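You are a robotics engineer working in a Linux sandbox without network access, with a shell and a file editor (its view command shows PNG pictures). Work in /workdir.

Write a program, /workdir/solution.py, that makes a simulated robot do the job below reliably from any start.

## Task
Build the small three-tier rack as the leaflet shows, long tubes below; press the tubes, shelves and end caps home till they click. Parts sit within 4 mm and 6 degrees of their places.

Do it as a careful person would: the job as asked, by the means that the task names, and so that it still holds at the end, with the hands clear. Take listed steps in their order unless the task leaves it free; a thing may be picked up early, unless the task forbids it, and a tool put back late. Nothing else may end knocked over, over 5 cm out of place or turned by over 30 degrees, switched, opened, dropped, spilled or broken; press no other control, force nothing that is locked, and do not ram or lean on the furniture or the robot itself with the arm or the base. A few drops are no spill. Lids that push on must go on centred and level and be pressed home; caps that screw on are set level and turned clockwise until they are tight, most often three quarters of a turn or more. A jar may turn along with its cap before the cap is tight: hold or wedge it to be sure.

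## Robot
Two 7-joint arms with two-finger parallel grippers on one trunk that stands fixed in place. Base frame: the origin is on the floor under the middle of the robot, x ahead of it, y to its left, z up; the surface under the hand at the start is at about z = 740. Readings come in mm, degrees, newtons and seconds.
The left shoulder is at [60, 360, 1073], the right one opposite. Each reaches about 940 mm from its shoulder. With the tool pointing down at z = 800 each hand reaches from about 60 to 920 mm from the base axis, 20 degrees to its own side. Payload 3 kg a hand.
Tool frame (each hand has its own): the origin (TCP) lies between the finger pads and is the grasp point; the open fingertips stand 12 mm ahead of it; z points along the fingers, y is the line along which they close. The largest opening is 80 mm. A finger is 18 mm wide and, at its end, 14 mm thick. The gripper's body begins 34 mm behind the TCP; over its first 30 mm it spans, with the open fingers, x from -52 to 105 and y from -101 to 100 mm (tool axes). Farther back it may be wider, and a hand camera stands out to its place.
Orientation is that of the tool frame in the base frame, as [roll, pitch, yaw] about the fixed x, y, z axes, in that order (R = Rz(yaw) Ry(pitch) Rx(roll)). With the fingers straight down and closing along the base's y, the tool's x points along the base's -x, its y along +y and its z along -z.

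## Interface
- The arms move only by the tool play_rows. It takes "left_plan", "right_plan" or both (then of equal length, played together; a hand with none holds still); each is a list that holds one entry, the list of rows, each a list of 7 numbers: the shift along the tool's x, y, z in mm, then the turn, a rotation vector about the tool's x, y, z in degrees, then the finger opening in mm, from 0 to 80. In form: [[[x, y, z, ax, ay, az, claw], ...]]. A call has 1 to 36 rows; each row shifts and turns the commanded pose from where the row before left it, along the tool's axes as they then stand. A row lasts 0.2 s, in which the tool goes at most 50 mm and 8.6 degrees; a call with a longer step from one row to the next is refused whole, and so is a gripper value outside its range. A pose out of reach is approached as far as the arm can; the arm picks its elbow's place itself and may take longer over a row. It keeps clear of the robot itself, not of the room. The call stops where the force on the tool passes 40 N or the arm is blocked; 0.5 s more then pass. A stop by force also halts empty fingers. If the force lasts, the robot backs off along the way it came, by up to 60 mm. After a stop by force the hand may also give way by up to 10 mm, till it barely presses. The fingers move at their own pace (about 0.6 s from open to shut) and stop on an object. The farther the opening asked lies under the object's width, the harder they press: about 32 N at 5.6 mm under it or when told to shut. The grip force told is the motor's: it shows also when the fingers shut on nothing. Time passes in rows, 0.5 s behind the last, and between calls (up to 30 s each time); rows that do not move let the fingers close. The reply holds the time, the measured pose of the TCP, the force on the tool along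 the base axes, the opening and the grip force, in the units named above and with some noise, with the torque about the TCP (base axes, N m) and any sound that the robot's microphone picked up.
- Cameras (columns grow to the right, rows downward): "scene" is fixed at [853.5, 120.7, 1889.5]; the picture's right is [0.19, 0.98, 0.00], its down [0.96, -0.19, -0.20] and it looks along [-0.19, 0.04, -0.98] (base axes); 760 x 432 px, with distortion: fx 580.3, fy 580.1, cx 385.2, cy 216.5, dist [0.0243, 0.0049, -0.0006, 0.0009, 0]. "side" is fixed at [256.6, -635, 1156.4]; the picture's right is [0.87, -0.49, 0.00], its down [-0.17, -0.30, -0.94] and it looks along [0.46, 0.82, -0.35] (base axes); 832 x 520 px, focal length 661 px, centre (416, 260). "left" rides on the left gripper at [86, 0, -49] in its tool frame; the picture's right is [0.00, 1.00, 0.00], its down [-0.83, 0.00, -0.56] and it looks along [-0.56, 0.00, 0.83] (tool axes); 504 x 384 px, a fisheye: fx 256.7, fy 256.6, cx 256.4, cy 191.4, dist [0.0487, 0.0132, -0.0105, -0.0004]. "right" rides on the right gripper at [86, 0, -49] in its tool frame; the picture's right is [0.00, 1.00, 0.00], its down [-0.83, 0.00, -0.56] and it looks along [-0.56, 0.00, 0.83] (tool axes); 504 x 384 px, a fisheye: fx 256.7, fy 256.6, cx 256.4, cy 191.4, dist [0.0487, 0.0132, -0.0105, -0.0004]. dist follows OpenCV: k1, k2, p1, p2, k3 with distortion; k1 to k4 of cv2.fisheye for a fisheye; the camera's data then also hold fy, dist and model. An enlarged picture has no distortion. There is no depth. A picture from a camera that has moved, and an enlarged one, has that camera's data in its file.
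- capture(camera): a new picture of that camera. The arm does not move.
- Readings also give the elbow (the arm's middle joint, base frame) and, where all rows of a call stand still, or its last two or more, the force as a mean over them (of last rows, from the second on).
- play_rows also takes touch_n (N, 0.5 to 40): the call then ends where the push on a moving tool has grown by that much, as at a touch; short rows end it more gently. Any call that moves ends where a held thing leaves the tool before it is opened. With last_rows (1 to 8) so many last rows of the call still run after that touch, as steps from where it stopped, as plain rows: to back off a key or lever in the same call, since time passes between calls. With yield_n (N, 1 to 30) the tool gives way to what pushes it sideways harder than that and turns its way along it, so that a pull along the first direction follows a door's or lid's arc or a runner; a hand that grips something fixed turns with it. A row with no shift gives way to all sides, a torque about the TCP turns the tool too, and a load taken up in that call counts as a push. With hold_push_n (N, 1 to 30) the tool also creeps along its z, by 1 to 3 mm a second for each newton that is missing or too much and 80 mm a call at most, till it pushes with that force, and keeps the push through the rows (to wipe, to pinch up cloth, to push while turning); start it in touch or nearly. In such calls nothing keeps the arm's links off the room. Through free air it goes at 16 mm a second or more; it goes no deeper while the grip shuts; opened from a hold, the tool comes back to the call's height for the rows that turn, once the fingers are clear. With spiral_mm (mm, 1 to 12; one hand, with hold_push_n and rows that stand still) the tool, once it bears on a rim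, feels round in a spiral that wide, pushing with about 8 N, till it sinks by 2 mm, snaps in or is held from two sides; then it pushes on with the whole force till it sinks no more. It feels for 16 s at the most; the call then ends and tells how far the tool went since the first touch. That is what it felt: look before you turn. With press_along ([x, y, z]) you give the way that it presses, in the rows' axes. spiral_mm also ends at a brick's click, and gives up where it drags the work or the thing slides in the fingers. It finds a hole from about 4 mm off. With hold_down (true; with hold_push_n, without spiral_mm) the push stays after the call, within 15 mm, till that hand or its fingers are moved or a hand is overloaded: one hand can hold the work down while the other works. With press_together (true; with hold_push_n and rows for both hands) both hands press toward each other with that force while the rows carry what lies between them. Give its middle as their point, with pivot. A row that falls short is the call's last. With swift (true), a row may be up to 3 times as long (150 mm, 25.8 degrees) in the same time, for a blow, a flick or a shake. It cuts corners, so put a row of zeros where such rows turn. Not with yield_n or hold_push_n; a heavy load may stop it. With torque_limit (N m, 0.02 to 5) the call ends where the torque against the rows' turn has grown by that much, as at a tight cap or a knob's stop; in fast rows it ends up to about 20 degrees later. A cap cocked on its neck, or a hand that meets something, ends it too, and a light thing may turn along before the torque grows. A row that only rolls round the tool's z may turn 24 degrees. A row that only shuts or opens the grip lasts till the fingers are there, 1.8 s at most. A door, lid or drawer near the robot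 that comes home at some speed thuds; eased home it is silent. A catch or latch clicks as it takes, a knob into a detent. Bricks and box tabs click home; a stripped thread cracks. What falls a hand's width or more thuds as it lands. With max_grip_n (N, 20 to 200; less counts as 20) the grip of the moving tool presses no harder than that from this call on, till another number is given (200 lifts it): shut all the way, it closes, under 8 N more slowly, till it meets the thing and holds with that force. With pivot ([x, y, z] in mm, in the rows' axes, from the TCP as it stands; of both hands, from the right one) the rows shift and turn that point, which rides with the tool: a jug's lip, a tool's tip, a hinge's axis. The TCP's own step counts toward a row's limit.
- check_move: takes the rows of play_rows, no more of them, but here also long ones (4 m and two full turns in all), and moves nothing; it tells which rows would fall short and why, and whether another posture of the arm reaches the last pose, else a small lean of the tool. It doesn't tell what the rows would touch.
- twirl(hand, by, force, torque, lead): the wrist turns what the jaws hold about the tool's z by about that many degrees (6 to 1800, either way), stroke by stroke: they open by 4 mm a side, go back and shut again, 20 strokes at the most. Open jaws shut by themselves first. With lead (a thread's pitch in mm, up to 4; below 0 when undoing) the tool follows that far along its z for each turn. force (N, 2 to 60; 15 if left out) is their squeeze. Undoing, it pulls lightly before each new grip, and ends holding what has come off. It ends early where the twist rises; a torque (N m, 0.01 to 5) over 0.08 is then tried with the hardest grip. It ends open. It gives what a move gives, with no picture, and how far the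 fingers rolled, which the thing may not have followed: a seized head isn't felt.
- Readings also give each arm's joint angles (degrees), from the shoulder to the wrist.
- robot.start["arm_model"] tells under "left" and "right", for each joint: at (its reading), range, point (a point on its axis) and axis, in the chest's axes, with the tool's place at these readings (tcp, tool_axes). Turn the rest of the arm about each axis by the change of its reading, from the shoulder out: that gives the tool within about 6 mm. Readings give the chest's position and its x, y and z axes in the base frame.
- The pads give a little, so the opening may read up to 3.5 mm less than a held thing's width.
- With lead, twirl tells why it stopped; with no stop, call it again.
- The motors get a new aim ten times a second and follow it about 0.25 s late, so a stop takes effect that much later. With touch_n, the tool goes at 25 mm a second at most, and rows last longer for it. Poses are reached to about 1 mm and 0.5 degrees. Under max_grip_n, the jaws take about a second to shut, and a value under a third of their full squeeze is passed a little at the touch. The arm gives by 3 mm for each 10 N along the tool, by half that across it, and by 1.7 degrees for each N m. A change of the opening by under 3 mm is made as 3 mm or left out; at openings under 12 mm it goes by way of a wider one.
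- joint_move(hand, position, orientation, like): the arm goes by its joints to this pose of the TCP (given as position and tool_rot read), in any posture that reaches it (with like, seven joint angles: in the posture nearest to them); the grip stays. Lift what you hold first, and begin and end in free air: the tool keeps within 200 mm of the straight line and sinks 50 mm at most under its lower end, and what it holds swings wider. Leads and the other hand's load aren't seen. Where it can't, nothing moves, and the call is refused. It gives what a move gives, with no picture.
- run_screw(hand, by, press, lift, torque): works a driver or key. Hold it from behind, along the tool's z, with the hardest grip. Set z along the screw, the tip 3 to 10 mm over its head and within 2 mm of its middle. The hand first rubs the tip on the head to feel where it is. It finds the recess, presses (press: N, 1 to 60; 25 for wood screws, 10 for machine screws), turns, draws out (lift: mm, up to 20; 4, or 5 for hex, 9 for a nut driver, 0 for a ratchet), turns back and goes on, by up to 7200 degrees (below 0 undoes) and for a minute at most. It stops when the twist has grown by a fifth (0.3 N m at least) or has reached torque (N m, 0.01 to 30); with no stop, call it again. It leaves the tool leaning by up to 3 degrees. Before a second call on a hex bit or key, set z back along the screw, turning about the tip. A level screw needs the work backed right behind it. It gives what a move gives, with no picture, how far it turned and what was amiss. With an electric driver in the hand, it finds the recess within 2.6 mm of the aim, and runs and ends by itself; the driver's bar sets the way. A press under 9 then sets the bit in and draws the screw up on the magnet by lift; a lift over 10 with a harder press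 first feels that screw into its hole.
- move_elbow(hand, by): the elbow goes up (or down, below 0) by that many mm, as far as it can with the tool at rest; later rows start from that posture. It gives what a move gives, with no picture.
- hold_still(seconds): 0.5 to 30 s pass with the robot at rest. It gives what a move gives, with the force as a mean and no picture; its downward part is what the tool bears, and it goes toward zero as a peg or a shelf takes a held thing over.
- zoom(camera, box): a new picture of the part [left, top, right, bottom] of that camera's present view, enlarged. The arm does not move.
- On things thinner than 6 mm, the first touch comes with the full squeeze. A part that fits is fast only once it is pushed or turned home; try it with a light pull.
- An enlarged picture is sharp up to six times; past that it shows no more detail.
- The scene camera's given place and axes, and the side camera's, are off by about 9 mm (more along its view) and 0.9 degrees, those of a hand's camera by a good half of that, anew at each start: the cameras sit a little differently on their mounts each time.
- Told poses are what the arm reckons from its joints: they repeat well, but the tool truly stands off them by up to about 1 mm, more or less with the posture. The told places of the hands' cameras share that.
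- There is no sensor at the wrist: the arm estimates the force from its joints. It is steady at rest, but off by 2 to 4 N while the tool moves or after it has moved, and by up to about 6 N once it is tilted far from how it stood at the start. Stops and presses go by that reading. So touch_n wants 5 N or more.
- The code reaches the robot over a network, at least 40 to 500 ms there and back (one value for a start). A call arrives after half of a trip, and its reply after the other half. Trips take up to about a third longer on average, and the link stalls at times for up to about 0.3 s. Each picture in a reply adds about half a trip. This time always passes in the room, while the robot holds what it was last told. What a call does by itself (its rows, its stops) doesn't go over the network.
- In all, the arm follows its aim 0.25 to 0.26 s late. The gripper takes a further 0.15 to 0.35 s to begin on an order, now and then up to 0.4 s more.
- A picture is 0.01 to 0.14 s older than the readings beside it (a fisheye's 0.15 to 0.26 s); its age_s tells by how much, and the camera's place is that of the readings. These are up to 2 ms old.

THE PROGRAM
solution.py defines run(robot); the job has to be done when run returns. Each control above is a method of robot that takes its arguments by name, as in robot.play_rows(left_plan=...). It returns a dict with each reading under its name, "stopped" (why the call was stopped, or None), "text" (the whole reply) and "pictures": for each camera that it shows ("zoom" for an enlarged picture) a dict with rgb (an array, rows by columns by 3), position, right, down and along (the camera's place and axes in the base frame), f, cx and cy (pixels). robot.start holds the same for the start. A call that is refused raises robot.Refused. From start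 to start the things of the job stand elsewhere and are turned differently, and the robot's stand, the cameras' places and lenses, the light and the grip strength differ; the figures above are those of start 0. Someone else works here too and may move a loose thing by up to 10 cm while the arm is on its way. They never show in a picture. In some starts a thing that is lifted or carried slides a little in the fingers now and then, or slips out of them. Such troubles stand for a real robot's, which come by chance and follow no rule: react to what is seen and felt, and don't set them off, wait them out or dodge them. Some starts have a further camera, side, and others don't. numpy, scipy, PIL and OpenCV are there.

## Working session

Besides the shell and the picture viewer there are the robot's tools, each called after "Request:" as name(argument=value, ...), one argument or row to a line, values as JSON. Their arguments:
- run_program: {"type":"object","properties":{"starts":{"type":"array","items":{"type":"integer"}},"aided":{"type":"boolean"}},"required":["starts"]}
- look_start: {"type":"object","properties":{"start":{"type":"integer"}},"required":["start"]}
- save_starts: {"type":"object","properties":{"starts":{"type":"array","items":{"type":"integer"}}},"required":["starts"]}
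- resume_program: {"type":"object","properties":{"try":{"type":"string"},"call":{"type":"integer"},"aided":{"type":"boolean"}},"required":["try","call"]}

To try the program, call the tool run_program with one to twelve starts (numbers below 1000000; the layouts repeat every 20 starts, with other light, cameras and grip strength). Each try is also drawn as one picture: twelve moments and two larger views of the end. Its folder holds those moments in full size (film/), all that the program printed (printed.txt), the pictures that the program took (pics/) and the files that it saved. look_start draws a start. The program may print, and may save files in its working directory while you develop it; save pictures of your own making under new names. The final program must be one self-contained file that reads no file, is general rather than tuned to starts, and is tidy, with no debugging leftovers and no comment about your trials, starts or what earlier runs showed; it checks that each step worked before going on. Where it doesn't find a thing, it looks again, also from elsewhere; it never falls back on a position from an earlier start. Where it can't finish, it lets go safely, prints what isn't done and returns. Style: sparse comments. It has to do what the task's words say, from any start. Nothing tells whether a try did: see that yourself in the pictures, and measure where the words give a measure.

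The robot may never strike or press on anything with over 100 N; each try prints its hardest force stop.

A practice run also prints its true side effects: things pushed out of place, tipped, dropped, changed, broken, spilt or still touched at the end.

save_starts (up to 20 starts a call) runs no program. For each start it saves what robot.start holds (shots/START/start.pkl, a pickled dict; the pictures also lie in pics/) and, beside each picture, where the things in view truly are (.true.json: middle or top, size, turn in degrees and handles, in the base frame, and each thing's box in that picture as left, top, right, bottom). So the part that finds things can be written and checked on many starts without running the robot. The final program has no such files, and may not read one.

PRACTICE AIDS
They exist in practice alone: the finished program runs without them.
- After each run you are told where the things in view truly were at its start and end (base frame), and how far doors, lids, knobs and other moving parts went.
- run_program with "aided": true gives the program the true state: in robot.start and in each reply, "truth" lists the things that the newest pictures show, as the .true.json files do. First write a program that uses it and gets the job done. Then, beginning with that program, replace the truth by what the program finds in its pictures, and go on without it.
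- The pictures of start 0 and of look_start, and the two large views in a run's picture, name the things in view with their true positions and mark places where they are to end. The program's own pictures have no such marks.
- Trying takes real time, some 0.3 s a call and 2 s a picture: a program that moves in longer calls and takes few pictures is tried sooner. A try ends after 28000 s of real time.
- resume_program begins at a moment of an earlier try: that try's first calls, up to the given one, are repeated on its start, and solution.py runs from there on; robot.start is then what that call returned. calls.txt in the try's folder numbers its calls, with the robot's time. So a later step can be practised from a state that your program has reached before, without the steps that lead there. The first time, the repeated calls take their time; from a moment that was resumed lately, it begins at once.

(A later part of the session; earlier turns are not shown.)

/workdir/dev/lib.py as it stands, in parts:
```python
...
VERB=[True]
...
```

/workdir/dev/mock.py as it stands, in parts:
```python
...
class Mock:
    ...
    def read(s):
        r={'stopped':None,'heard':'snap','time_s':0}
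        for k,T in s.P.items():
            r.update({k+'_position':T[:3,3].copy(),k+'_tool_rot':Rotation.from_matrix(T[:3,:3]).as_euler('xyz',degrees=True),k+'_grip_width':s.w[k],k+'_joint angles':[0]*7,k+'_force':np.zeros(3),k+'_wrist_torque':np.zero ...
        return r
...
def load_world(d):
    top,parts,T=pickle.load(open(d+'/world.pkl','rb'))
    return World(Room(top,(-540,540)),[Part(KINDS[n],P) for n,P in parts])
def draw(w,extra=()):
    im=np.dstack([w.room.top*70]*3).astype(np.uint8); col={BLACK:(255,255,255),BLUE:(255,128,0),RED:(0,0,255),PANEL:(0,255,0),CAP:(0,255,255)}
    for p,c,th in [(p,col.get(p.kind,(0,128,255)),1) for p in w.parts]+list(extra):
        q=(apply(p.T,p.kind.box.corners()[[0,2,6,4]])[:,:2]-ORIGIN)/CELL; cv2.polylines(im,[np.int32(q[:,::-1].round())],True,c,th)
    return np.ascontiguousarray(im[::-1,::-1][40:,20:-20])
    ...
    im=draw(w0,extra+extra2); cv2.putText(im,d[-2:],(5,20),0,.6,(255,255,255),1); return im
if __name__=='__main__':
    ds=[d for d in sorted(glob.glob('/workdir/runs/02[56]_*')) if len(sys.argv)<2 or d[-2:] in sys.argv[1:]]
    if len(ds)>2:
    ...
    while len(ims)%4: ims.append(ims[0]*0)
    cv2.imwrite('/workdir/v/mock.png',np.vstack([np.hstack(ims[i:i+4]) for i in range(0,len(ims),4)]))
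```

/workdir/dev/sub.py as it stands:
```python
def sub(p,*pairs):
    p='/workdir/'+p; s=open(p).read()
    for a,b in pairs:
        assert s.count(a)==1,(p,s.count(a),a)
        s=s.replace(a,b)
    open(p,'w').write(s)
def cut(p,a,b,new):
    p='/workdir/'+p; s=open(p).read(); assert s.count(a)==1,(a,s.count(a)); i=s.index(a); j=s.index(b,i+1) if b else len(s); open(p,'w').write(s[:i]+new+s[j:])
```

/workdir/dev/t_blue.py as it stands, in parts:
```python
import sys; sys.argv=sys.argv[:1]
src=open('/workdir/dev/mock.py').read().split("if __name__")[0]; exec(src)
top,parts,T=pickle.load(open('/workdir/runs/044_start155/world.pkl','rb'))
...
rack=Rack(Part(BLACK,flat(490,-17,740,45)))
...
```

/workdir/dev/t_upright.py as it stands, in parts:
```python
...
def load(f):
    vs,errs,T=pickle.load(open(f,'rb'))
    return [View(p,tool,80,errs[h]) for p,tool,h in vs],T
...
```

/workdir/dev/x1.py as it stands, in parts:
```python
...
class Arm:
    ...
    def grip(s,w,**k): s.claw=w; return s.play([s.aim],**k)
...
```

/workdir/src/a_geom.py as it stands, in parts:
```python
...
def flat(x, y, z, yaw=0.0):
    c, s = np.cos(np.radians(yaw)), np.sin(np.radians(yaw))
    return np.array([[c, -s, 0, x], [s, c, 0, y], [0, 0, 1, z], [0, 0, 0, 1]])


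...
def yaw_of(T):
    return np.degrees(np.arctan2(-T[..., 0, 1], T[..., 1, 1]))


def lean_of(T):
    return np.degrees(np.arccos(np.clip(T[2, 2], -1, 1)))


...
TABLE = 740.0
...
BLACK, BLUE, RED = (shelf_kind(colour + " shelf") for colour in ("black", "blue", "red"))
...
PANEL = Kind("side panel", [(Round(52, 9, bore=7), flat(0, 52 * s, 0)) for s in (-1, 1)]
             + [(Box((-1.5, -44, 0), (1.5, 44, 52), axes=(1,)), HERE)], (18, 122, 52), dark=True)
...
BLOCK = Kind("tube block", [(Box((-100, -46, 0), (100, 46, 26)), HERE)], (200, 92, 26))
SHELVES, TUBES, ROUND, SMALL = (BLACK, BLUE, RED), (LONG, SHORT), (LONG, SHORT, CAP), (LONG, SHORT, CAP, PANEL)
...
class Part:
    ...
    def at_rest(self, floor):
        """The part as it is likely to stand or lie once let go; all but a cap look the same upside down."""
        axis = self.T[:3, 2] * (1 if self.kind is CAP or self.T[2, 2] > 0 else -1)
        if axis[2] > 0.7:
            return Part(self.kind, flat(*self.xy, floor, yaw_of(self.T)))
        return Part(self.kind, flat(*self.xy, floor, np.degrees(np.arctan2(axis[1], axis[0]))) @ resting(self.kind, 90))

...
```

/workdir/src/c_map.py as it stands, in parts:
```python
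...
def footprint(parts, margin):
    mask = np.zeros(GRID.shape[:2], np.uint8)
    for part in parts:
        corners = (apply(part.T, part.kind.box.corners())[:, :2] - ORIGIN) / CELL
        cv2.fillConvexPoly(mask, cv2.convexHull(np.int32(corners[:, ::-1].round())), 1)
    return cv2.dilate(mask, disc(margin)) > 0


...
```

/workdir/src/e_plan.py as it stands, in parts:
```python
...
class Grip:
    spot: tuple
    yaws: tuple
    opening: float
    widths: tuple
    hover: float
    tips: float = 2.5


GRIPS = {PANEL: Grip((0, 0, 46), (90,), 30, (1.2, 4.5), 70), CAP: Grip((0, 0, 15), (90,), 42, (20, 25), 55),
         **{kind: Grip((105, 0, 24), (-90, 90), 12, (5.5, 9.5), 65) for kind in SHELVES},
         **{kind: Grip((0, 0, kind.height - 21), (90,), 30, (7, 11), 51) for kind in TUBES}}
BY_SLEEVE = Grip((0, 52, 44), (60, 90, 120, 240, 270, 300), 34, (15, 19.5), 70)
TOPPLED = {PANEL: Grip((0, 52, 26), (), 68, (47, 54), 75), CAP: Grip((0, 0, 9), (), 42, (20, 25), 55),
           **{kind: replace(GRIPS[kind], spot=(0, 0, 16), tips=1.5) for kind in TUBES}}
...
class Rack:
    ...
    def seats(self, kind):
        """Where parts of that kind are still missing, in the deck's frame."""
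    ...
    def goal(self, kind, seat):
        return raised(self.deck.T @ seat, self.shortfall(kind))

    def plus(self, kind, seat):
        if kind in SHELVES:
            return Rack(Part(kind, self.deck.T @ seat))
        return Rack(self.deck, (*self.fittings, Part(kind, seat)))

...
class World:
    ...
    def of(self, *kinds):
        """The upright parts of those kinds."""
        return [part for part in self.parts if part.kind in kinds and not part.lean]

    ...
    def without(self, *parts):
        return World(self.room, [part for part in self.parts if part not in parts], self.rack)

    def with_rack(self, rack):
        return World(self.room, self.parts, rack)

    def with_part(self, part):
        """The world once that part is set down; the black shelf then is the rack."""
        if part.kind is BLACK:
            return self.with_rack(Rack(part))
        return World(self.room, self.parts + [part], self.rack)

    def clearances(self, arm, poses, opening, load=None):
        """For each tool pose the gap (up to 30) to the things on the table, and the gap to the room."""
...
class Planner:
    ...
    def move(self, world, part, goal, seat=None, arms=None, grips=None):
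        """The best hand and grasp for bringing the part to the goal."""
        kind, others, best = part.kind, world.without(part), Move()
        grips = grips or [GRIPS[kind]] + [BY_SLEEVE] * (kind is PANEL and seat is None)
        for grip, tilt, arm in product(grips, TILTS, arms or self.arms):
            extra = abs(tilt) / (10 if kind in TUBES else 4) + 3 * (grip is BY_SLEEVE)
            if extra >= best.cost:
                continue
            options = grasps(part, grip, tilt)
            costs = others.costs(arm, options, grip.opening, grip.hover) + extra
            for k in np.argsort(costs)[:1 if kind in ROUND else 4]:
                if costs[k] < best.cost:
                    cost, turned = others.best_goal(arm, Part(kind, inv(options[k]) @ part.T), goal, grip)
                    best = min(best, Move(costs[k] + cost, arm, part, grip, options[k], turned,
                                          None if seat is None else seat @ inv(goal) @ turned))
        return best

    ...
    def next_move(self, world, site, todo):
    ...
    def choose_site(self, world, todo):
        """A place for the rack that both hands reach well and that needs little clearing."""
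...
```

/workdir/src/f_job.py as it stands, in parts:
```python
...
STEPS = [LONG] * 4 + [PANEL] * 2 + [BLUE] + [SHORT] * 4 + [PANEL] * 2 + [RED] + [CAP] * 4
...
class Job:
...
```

View /workdir/v/t2.png

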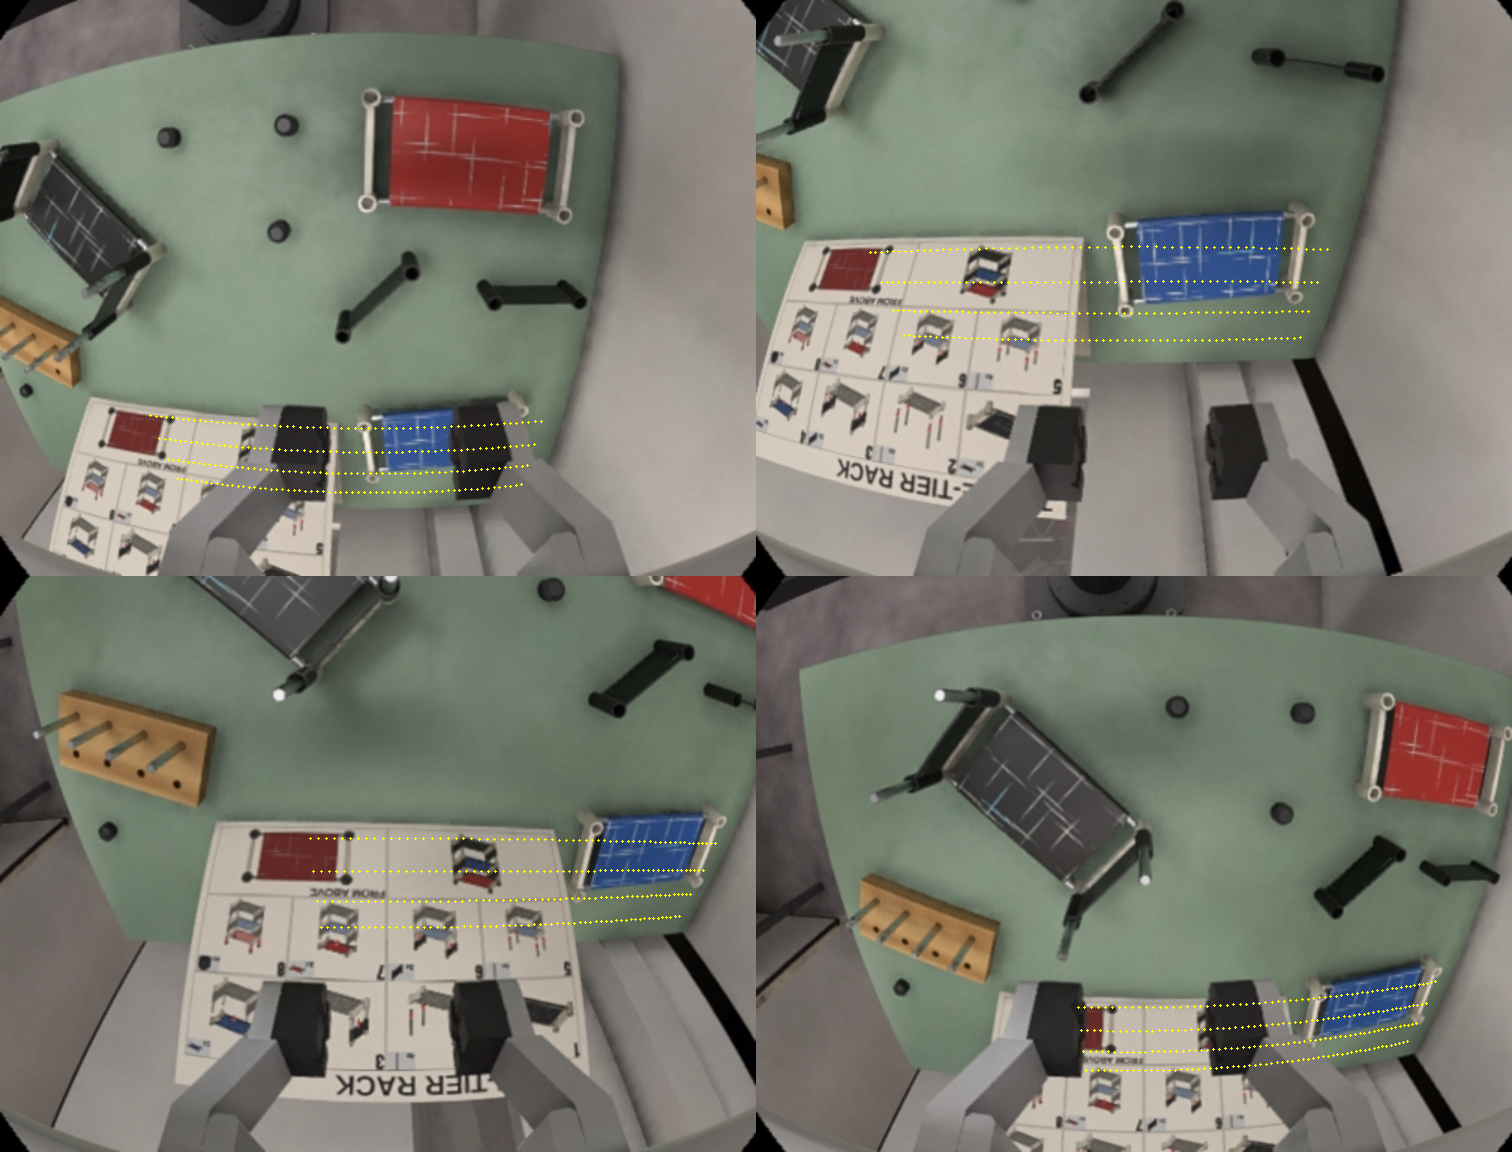

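```bash
cd /workdir && cat > dev/mc_moved.py <<'E'
import sys; ARGS=sys.argv[1:]; sys.argv=sys.argv[:1]
exec(open('/workdir/dev/mock.py').read().split("if __name__")[0]); VERB[0]=False
def stages(d):
    f='/workdir/dev/cache/'+d[-2:]+'.pkl'
    w=load_world(d); P=Job(Mock()).planner; todo=list(STEPS)
    site=pickle.load(open(f,'rb')) if os.path.exists(f) else P.choose_site(w,todo); pickle.dump(site,open(f,'wb'))
    while todo:
        m=P.next_move(w,site,todo)
        if not m: print('nominal fail',d); return
        yield P,w,site,todo,m
        w,todo=after(w,todo,m)
def after(w,todo,m):
    w=w.without(m.part)
    if m.seat is None: return w.with_part(Part(m.part.kind,m.goal).at_rest(TABLE)),todo
    return w.with_rack(w.rack.plus(todo[0],m.seat)),todo[1:]
def one(d):
    rng=np.random.default_rng(int(d[-2:])); out=[]; ims=[]
    for P,w,site,todo,m in stages(d):
        k=m.part.kind
        if ARGS and k.name.split()[-1] not in ARGS: continue
        if k in TUBES and w.rack.fittings: continue
        thing=w.of(BLOCK)[0] if k in TUBES else m.part; riders=[p for p in w.parts if p.kind in TUBES] if k in TUBES else []
        rest=w.without(thing,*riders); occ=footprint(rest.parts+([w.rack.deck] if w.rack else []),9); n=0
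        for _ in range(60):
            a=rng.uniform(0,2*np.pi); r=rng.uniform(50,100); D=flat(*(thing.xy+r*np.array([np.cos(a),np.sin(a)])),0,rng.uniform(-15,15))@flat(*-thing.xy,0)
            new=[Part(p.kind,D@p.T) for p in [thing]+riders]; fp=footprint(new[:1],0)
            if (fp&occ).any() or w.room.edge_distance[fp].min()<12: continue
            w2=World(w.room,rest.parts+new,w.rack); t2=todo; ok=True; worst=0
            for _ in range(4 if k in TUBES else 5):
                m2=P.next_move(w2,site,t2)
                if not m2: ok=False; break
                worst=max(worst,m2.cost); w2,t2=after(w2,t2,m2)
                if not t2 or k not in TUBES and m2.part is new[0]: break
            out.append((k.name,ok,worst))
            if not ok:
                im=draw(World(w.room,rest.parts),[(new[0],(255,0,255),2)]+([(w.rack.deck,(255,255,255),2)] if w.rack else [])); cv2.putText(im,d[-2:]+' '+k.name,(5,20),0,.6,(255,255,255),1); ims.append(im)
            n+=1
            if n>=(8 if k in SHELVES else 4 if k in TUBES else 2): break
    return out,ims
if __name__=='__main__':
    os.makedirs('/workdir/dev/cache',exist_ok=True)
    from multiprocessing import Pool
    R=Pool(2).map(one,sorted(glob.glob('/workdir/runs/02[56]_*')),1)
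    out=sum((r[0] for r in R),[]); ims=sum((r[1] for r in R),[])
    for k in sorted({o[0] for o in out}):
        v=[o for o in out if o[0]==k]; print(k,len(v),'fail',sum(not o[1] for o in v),'cost>12',sum(o[2]>12 for o in v))
    ims=ims[::len(ims)//20+1]
    while len(ims)%5 or not ims: ims.append(np.zeros((250,420,3),np.uint8))
    cv2.imwrite('/workdir/v/mock.png',np.vstack([np.hstack(ims[i:i+5]) for i in range(0,len(ims),5)]))
E
time OMP_NUM_THREADS=1 timeout 570 python3 dev/mc_moved.py shelf
```

```text
black shelf 147 fail 0 cost>12 0
blue shelf 160 fail 2 cost>12 4
red shelf 160 fail 0 cost>12 0
real	5m59.753s
user	11m24.594s
sys	0m0.581s
```

View /workdir/v/mock.png

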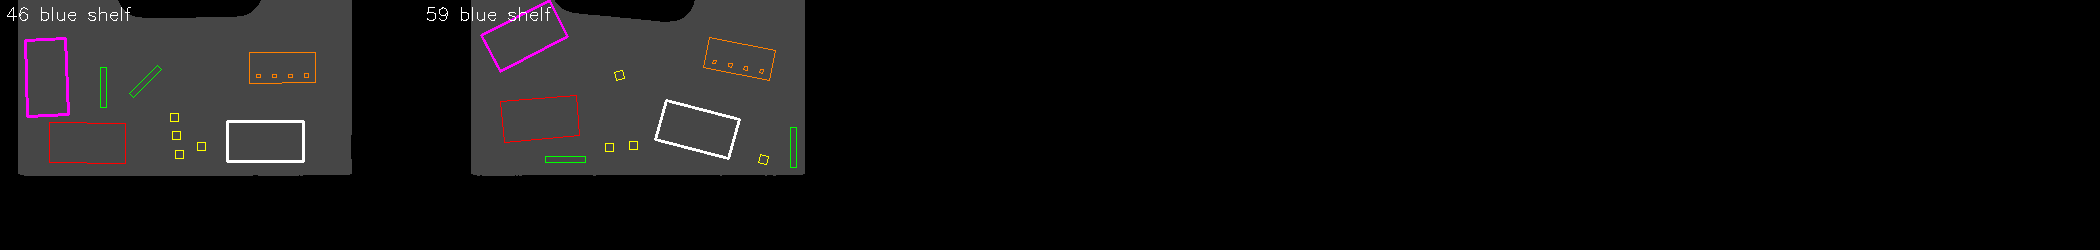

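```bash
cd /workdir && python3 - <<'E'
exec(open('/workdir/dev/sub.py').read())
sub('src/e_plan.py',('''    tips: float = 2.5
''','''    tips: float = 2.5
    cost: float = 0
'''),
('''BY_SLEEVE = Grip((0, 52, 44), (60, 90, 120, 240, 270, 300), 34, (15, 19.5), 70)
''','''BY_SLEEVE = Grip((0, 52, 44), (60, 90, 120, 240, 270, 300), 34, (15, 19.5), 70, cost=3)
OFF_CENTRE = [replace(GRIPS[BLACK], spot=(105, y, 24), cost=8) for y in (-26, 26)]
'''),
('''[BY_SLEEVE] * (kind is PANEL and seat is None)''','''[BY_SLEEVE] * (kind is PANEL and seat is None) + OFF_CENTRE * (kind in SHELVES)'''),
('+ 3 * (grip is BY_SLEEVE)','+ grip.cost'))
E
cat >> dev/t_blue.py <<'E'

m=job.planner.move(w,blue,rack.goal(BLUE,rack.seats(BLUE)[0]),rack.seats(BLUE)[0]); print(m.cost,m.grasp[:3,3],180-lean_of(m.grasp),yaw_of(m.grasp),o.clearances(arm,m.grasp[None],12))
E
OMP_NUM_THREADS=1 python3 dev/t_blue.py | tail -1;  time OMP_NUM_THREADS=1 timeout 570 python3 dev/mc_moved.py shelf
```

```text
200 781.0 | 300 985.0 | 350 991.0 | 400 991.0 | 450 991.0 | 500 994.0 | 560 991.0 | 26.200937492485323 [788.25 346.13 764.  ] 25.0 -175.0 (array([30.]), array([-8.4]))
black shelf 147 fail 0 cost>12 0
blue shelf 160 fail 0 cost>12 6
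red shelf 160 fail 0 cost>12 0
real	1m32.289s
user	2m52.069s
sys	0m0.216s
```

```bash
cd /workdir && for s in 154 157 158; do echo == $s; grep -n "DROP\|tilted\|TROUBLE\|INSPECT.*tube 0\.[3-9]\|INSPECT.*panel 0\.[3-9]\|met some\|PICK rack\|handover" runs/044_start$s/log.txt | cut -c1-130; ls runs/044_start$s/survey*.pkl | sed 's/.*survey//' | tr '\n' ' '; done; for s in 155 156 159; do ls runs/044_start$s/survey*.pkl | sed 's/.*survey//' | tr '\n' ' '; echo; done
```

```text
== 154
170:[404|559] DROP long tube block [720.51 -71.34 765.99]
171:[408|564] TROUBLE the long tube left the fingers
234:[526|690] INSPECT long tube 0.85 [721.45 -71.52] 0 -0.0 T[-0.5  0.5 -0.5] tilt 0/0.0 dyaw 87
255:[572|736] DROP side panel deck [523.72  -8.95 764.  ]
256:[577|739] TROUBLE the side panel left the fingers
317:[715|908] INSPECT side panel 0.68 [523.94  -9.38] 0 0.29 T[-0.9  0.4  0. ] tilt 0/0.0 dyaw 1
361:[813|1013] TROUBLE the blue shelf isn't where it was
435:[972|1207] DROP short tube block [726.13  18.9  766.03]
436:[976|1211] TROUBLE the short tube left the fingers
481:[1067|1315] INSPECT short tube 0.31 [694.25 -13.64] 90 45.37 T[ 0.7 -0.4 -0. ] tilt 90/90.0 dyaw -86
572:[1234|1561] TROUBLE no short tube that can be placed
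626:[1352|1720] INSPECT short tube 0.3 [693.79 -14.18] 90 45.42 T[ 0.2 -0.8 -0. ] tilt 90/90.0 dyaw -86
716:[1501|1926] PICK rack left [509.6   -0.44] 0.12 -0.37 0.0  ASIDE
843:[1794|2251] PICK rack right [492.76  -0.11] 0.13 0.77 0.0  ASIDE
904:[1952|2395] INSPECT short tube 0.31 [693.93 -14.03] 90 45.13 T[ 0.1 -1.  -0. ] tilt 90/90.0 dyaw -86
971:[2063|2515] TROUBLE no short tube that can be placed
1025:[2217|2617] INSPECT short tube 0.58 [694.92 -15.42] 90 48.66 T[-0.9  0.4 -0. ] tilt 90/90.0 dyaw -90
1034:[2241|2631] handover 9.2 [-1.1 -0.9 -1.6] [-1.9  -0.21  0.31  0.2  -0.07  0.21] [ 0.32  0.8  -0.13  0.27 -0.   -0.08] [28.5, 
000.pkl 009.pkl 032.pkl 050.pkl 073.pkl 086.pkl 098.pkl 102.pkl 109.pkl 125.pkl 137.pkl 140.pkl 152.pkl 156.pkl 161.pkl 175.pkl 179.pkl 181.pkl == 157
130:[292|456] DROP long tube block [ 706.08 -167.58  766.03]
131:[296|459] TROUBLE the long tube left the fingers
295:[564|764] TROUBLE no long tube that can be placed
353:[670|884] INSPECT long tube 0.32 [ 730.24 -230.08] 90 110.54 T[ 1.8  1.1 -0. ] tilt 90/90.0 dyaw 88
446:[788|1039] PICK rack left [544.32  56.62] 0.14 -59.84 0.0  ASIDE
606:[1072|1374] PICK rack left [542.8   37.23] 0.21 -74.69 0.0  ASIDE
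670:[1231|1591] INSPECT long tube 0.52 [ 730.87 -229.91] 90 109.18 T[ 1.1  0.9 -0. ] tilt 90/90.0 dyaw 90
681:[1262|1636] handover 9.3 [ 0.2 -1.4  1. ] [ 0.9   0.99 -1.63  0.2  -0.28  0.  ] [-0.15 -0.5   0.45  0.05 -0.1   0.1 ] [36.1, -
715:[1331|1742] TROUBLE the side panel left the fingers
741:[1388|1823] INSPECT side panel 0.84 [ 536.16 -137.59] 0 2.36 T[-0.2  0.6  0. ] tilt 0/0.0 dyaw -0
748:[1404|1847] DROP side panel deck [501.89  37.14 764.  ]
749:[1408|1851] TROUBLE the side panel left the fingers
794:[1502|1972] INSPECT side panel 0.76 [501.43  37.67] 0 2.58 T[0.6 0.3 0. ] tilt 0/0.0 dyaw 0
850:[1628|2114] DROP short tube deck [573.51  50.04 899.  ]
851:[1630|2116] tilted
852:[1634|2120] TROUBLE the short tube left the fingers
878:[1698|2187] INSPECT short tube 0.51 [ 494.13 -243.08] 90 111.95 T[1.9 3.1 0. ] tilt 90/90.0 dyaw -90
896:[1732|2229] INSPECT short tube 0.41 [615.9   61.34] 90 104.76 -
965:[1884|2390] INSPECT short tube 0.5 [628.41  65.41] 90 104.87 -
977:[1920|2420] handover 9.3 [ 0.5 -2.   0.7] [ 0.1   0.35 -0.25  0.2  -0.07  0.07] [-0.15  0.   -0.22 -0.04  0.4  -0.06] [20.8, -
000.pkl 009.pkl 025.pkl 039.pkl 043.pkl 050.pkl 066.pkl 070.pkl 073.pkl 091.pkl 095.pkl 098.pkl 120.pkl 125.pkl 144.pkl 152.pkl 156.pkl == 158
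121:[350|496] DROP long tube deck [554.71  42.31 764.  ]
122:[352|497] tilted
123:[356|500] TROUBLE the long tube left the fingers
168:[453|607] INSPECT long tube 0.39 [535.35 -11.45] 90 71.07 T[ 0.7 -0.6  0. ] tilt 90/90.0 dyaw 89
173:[469|621] INSPECT long tube 0.34 [511.12  47.63] 90 95.56 T[ 24.9 -59.6   0. ] tilt 90/90.0 dyaw 64
214:[548|710] INSPECT long tube 0.3 [524.85  -9.54] 0 -0.0 T[ 11.2  -2.5 -57.5] tilt 90/0.0 dyaw -20
268:[673|853] handover 9.1 [ 1.4 -1.8 -0.6] [-2.4   0.64  1.41  0.3   0.07 -0.07] [-0.45  0.9  -0.4   0.13  0.1   0.1 ] [30.5, -8.
410:[1006|1235] DROP short tube deck [548.21  45.48 899.  ]
411:[1012|1241] TROUBLE the short tube left the fingers
459:[1127|1359] INSPECT short tube 0.7 [549.53  47.49] 0 -0.0 T[-0.5 -0.5  0. ] tilt 1/0.0 dyaw -70
000.pkl 009.pkl 023.pkl 031.pkl 035.pkl 074.pkl 000.pkl 009.pkl 029.pkl 043.pkl 047.pkl 060.pkl 072.pkl 078.pkl 087.pkl 090.pkl 093.pkl 095.pkl 097.pkl 099.pkl 101.pkl 
000.pkl 009.pkl 019.pkl 025.pkl 029.pkl 151.pkl 159.pkl 165.pkl 170.pkl 178.pkl 182.pkl 187.pkl 195.pkl 199.pkl 
000.pkl 009.pkl 029.pkl 041.pkl 049.pkl 056.pkl 070.pkl 084.pkl 092.pkl 094.pkl 108.pkl 116.pkl 118.pkl 
```

```bash
cd /workdir; wc -l src/*.py; cat src/c_map.py
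```

```text
   271 src/a_geom.py
   254 src/b_view.py
   240 src/c_map.py
   156 src/d_arm.py
   530 src/e_plan.py
   557 src/f_job.py
   159 src/z_dev.py
  2167 total

# ---------------------------------------------------------------- finding things on the table

CELL = 3.0
ORIGIN = np.array([220.0, -520.0])
GRID = ORIGIN + CELL * np.stack(np.mgrid[:290, :460], -1)


def cells(xy):
    index = np.round((np.asarray(xy)[..., :2] - ORIGIN) / CELL).astype(int)
    return np.clip(index[..., 0], 0, GRID.shape[0] - 1), np.clip(index[..., 1], 0, GRID.shape[1] - 1)


def grid_at(z):
    return np.dstack([GRID, np.full(GRID.shape[:2], z)])


def footprint(parts, margin):
    mask = np.zeros(GRID.shape[:2], np.uint8)
    for part in parts:
        corners = (apply(part.T, part.kind.box.corners())[:, :2] - ORIGIN) / CELL
        cv2.fillConvexPoly(mask, cv2.convexHull(np.int32(corners[:, ::-1].round())), 1)
    return cv2.dilate(mask, disc(margin)) > 0


def distance_map(free):
    """Distance to the nearest cell that isn't free; negative inside such cells."""
    inside, outside = (cv2.distanceTransform(mask.astype(np.uint8), cv2.DIST_L2, 5) for mask in (free, ~free))
    return CELL * np.clip(inside - outside, -500, 500)


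def ramp(x, lo, hi):
    return np.clip((x - lo) / (hi - lo), 0, 1)


def disc(radius):
    return cv2.getStructuringElement(cv2.MORPH_ELLIPSE, (2 * int(radius / CELL) + 1,) * 2)


def stencil(shape, yaw):
    """The mean over the cells where shape(x, y) holds, as a filter kernel."""
    x, y = CELL * np.mgrid[-48:49, -48:49]
    c, s = np.cos(np.radians(yaw)), np.sin(np.radians(yaw))
    mask = shape(abs(c * x + s * y), abs(c * y - s * x))
    return (mask / mask.sum()).astype(np.float32)


def match(terms, yaws):
    """Best score and yaw in each cell; a term is (map, shape, weight)."""
    scores = np.array([sum(weight * cv2.filter2D(image, -1, stencil(shape, yaw)) for image, shape, weight in terms)
                       for yaw in yaws])
    return scores.max(0), np.asarray(yaws)[scores.argmax(0)]


def peaks(score, yaw, floor, apart, most):
    score = score.copy()
    for _ in range(most):
        best = np.unravel_index(score.argmax(), score.shape)
        if score[best] < floor:
            return
        yield flat(*GRID[best], TABLE, yaw[best])
        score[norm(GRID - GRID[best], axis=2) < apart] = -np.inf


def nearest(views, T, count, blockers=()):
    """The wide pictures that show the place best."""
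    def rank(view):
        points = T[:3, 3] + [[50, 0, 10], [0, 0, 10], [-50, 0, 10]]
        seen = view.sees(points) & ~hidden(blockers, points, view.eye, 6)
        return norm(view.eye - T[:3, 3]) + 300 * (~seen).sum()
    return sorted(views, key=rank)[:count]


class Survey:
    """Colour maps of the table, merged from wide pictures."""
    COLOURS = ("table", "dark", "red", "blue", "wood", "other", "green")

    def __init__(self, views, blockers=()):
        self.views, self.blockers, self.layers = views, list(blockers), {}
        hands = {view.hand for view in views}
        tints = {hand: self.table_tint([view for view in views if view.hand == hand]) for hand in hands}
        self.colours = [self.classify(view, tints[view.hand]) for view in views]

    @staticmethod
    def tint(image):
        log = np.log(image + 10)
        return log[..., [0, 2]] - log[..., 1:2]

    def table_tint(self, views):
        ground = grid_at(TABLE)[::3, ::3]
        tints = np.vstack([self.tint(sample(view.image, view.project(ground)))[
            view.sees(ground) & (norm(ground - view.eye, axis=2) < 480)] for view in views])
        greenness = -tints.sum(1)
        centre = np.median(tints[greenness > np.percentile(greenness, 50)], axis=0)
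        for _ in range(5):
            centre = np.median(tints[norm(tints - centre, axis=1) < 0.08], axis=0)
        return centre

    def classify(self, view, table_tint):
        tint = self.tint(view.image) - table_tint
        red, blue = tint[..., 0], tint[..., 1]
        light = view.image.mean(2)
        alike = ramp(norm(tint, axis=2), 0.125, 0.08)
        bare = (alike * (light > 0.5 * np.median(light[alike > 0.5]))).astype(np.float32)
        spread = [cv2.GaussianBlur(cv2.resize(image, None, fx=0.25, fy=0.25, interpolation=cv2.INTER_AREA), (0, 0), 7)
                  for image in (bare * light, bare)]
        around = cv2.resize((spread[0] + 1e-3 * np.median(light)) / (spread[1] + 1e-3), light.shape[::-1])
        dark = ramp(light / around, 0.65, 0.45) * ramp(norm(tint, axis=2), 0.5, 0.35)
        table = alike * (1 - dark)
        wood = ramp(red, 0.12, 0.2) * ramp(blue, -0.06, -0.13)
        layers = table, dark, ramp(red, 0.5, 0.65), ramp(blue, 0.3, 0.42), wood, 1 - table, -(red + blue) / 2
        return np.dstack(layers).astype(np.float16)

    def layer(self, colour, height):
        """How much of that colour the pictures show at that height over the table; near pictures count more."""
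        if height not in self.layers:
            points, total, weights = grid_at(TABLE + height), 0, 0
            for view, colours in zip(self.views, self.colours):
                seen = view.sees(points)
                seen[seen] = ~hidden(self.blockers, points[seen], view.eye, 6)
                weight = np.float32(seen * (400 / norm(points - view.eye, axis=2)) ** 6)[..., None]
                total, weights = total + sample(np.float32(colours), view.project(points)) * weight, weights + weight
            unseen = np.float32([-(name == "green") for name in self.COLOURS])
            self.layers[height] = np.where(weights > 1e-4, total / (weights + 1e-9), unseen)
        return self.layers[height][..., self.COLOURS.index(colour)].copy()

    def nearest(self, T, count):
        return nearest(self.views, T, count, self.blockers)

    def find_large(self, kind, taken):
        """Pose of a shelf or the block, or None."""
        other = self.layer("other", CLOTH_HEIGHT)
        if kind is BLACK:
            colour = other - sum(self.layer(name, CLOTH_HEIGHT) for name in ("red", "blue", "wood"))
        else:
            colour = self.layer({RED: "red", BLUE: "blue", BLOCK: "wood"}[kind], CLOTH_HEIGHT)
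        a, b = (98, 44) if kind is BLOCK else (81, 54)
        long, wide = kind.size[0] / 2, kind.size[1] / 2
        terms = [(colour, lambda x, y: (x < a) & (y < b), 1.0),
                 (other, lambda x, y: (x < long + 22) & (y < wide + 22) & ((x > long + 4) | (y > wide + 4)), -0.7)]
        if kind is BLACK:
            terms += [(other, lambda x, y: (abs(x - 100) < 9) & (y < 58), 0.3)]
        else:
            terms += [(colour, lambda x, y: (x < a + 16) & (y < b + 16) & ((x > a + 4) | (y > b + 4)), -0.5)]
        score, yaw = match(terms, np.arange(0, 180, 5))
        score[taken] = -1
        found = [locate(self.nearest(T, 1), kind.model, T, 15, 7.5, blockers=self.blockers)
                 for T in peaks(score, yaw, 0.3, 60, 3)]
        T, quality = likeliest(found)
        log('large', kind.name, score.max(), [f[1] for f in found])
        return T if quality > 0.3 else None

    def find_tubes(self, block):
        """The tubes that may stand in the block, likeliest first; each row holds one length."""
        views, rows = self.nearest(block.T, 3), []
        blockers = block.model + self.blockers
        for kind, holes in product(TUBES, (HOLES[:4], HOLES[4:])):
            tubes = [Part(kind, block.T @ flat(x, y, HOLE_FLOOR)) for x, y in holes]
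            rows.append([(fit(views, kind.model, tube.T, [1, 1] + [0.01] * 4, (3, 2), blockers=blockers)[1], tube)
                         for tube in tubes])
        log('tubes', np.array([[q for q, _ in row] for row in rows]).ravel())
        found = max(rows[0] + rows[3], rows[1] + rows[2], key=lambda found: sum(quality for quality, _ in found))
        return [tube for quality, tube in sorted(found, key=lambda f: -f[0]) if quality > 0.1]

    def table_top(self, parts):
        """The cells that are bare table or lie under or between the parts."""
        top = self.layer("table", 0) > 0.5
        rows = top.mean(1) > 0.3 * top.mean(1).max()
        green = cv2.GaussianBlur(self.layer("green", 0), (0, 0), 1)
        top &= np.percentile(green[rows], 80, axis=0) > -0.045
        top |= footprint(parts, 6)
        top = cv2.morphologyEx(top.astype(np.uint8), cv2.MORPH_OPEN, disc(7))
        _, labels, stats, _ = cv2.connectedComponentsWithStats(top)
        top = (labels == 1 + stats[1:, cv2.CC_STAT_AREA].argmax()).astype(np.uint8)
        top = cv2.morphologyEx(np.pad(top, 40), cv2.MORPH_CLOSE, disc(75))[40:-40, 40:-40]
        return top > 0

    def match_outline(self, kind, lean, allowed, floor, yaws):
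        """Like match, but by the edges in the nearest pictures."""
        model, places = placed(kind.model, resting(kind, lean)), grid_at(TABLE + floor)[allowed]
        scores = np.zeros((len(yaws), *allowed.shape), np.float32)
        for score, yaw in zip(scores, yaws):
            T = flat(*places.mean(0), yaw)
            score[allowed] = np.mean([edge_scores(view, model, [T], apply(inv(T), places), CELL)[:, 0]
                                      for view in self.nearest(T, 5)], axis=0)
        return scores.max(0), np.asarray(yaws)[scores.argmax(0)]

    def spot(self, kind, lean, terms, allowed, floor, blockers, count):
        """Parts at the best matches of a template, or else of their outline, with a score and how well they are seen."""
        yaws = [0] if kind in ROUND and not lean else np.arange(0, 180, 4)
        score, yaw = match(terms, yaws) if terms else self.match_outline(kind, lean, allowed, floor, yaws)
        for T in peaks(np.where(allowed, score, 0), yaw, 0.3 if kind in ROUND else 0.4, 18, 3 * count):
            guess = Part(kind, raised(T, floor) @ resting(kind, lean))
            seen, quality = locate_part(self.nearest(raised(T, floor), 2), guess, 4, 3, blockers=blockers + self.blockers)
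            log('small', kind.name, lean, floor, guess.xy, yaw_of(T), score[cells(T[:3, 3])], quality)
            yield quality + score[cells(T[:3, 3])], quality, Part(kind, seen)

    def find_small(self, wanted, allowed, blockers=(), floor=0):
        """Panels and caps in the allowed cells, that high over the table: a few more than wanted, likeliest first."""
        low, middle, high = (self.layer("dark", floor + height) for height in (9, 26, 44))
        tall = np.minimum(np.minimum(low, middle), high)
        standing = [(tall, lambda x, y: np.hypot(x, y - 52) < 7, 0.6), (tall, lambda x, y: (x < 2.5) & (y < 42), 0.4),
                    (tall, lambda x, y: (abs(x - 15) < 4) & (y < 40), -0.3)]
        found = list(self.spot(PANEL, 0, standing, allowed, floor, [*blockers], wanted[PANEL]))
        free = allowed & ~footprint(self.best_apart(found, wanted[PANEL], 0.42), 15)
        grey = free * (self.layer("other", floor + 9) - sum(self.layer(name, floor + 9) for name in ("red", "blue", "wood")))
        lying = [(grey, lambda x, y: (x < 23) & (y < 58), 1.0),
                 (grey, lambda x, y: (x < 42) & (y < 78) & ((x > 31) | (y > 67)), -1.0)]
        found += self.spot(PANEL, 90, lying, free, floor, [*blockers], wanted[PANEL])
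        panels = self.best_apart(found, wanted[PANEL] + 2, 0.25)
        sure = panels[:wanted[PANEL]]
        dot = [(low, lambda x, y: np.hypot(x, y) < 10, 1.0), (low, lambda x, y: abs(np.hypot(x, y) - 23) < 3, -1.0)]
        found = self.spot(CAP, 0, dot, allowed & ~footprint(sure, 9), floor, [*blockers, *models(sure)], wanted[CAP])
        return panels + self.best_apart(found, wanted[CAP] + 2, 0.2)

    def find_lying(self, tube, allowed, blockers):
        other, half = self.layer("other", 5) - self.layer("dark", 5), tube.height / 2
        stroke = [(other, lambda x, y: (x < half - 3) & (y < 3.5), 1.0),
                  (other, lambda x, y: (x < half) & (abs(y - 15) < 4), -1.0)]
        return self.best_apart(self.spot(tube, 90, stroke, allowed, 0, blockers, 1), 2, 0.3)

    def find_near(self, part, floors):
        """Looks for the outline alone, as tubes mirror the table and dark parts are lost on the black shelf."""
        near, found = norm(GRID - part.xy, axis=2) < 80, []
        for area, floor in floors:
            for lean, allowed in (0, near & area), (90, near & (distance_map(area) > 20) & (floor > 0)):
                if allowed.any() and not (lean and part.kind is CAP):
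                    found += self.spot(part.kind, lean, None, allowed, floor, [], 1)
        return self.best_apart(found, 3, 0.4)

    @staticmethod
    def best_apart(found, count, floor):
        parts = []
        for _, quality, part in sorted(found, key=lambda f: -f[0]):
            inner = (part.surface + part.surface.mean(0)) / 2
            clash = any(other.kind.box.distance(apply(inv(other.T), inner)).min() < 0 for other in parts)
            if quality > floor and not clash and len(parts) < count:
                parts.append(part)
        return parts
```

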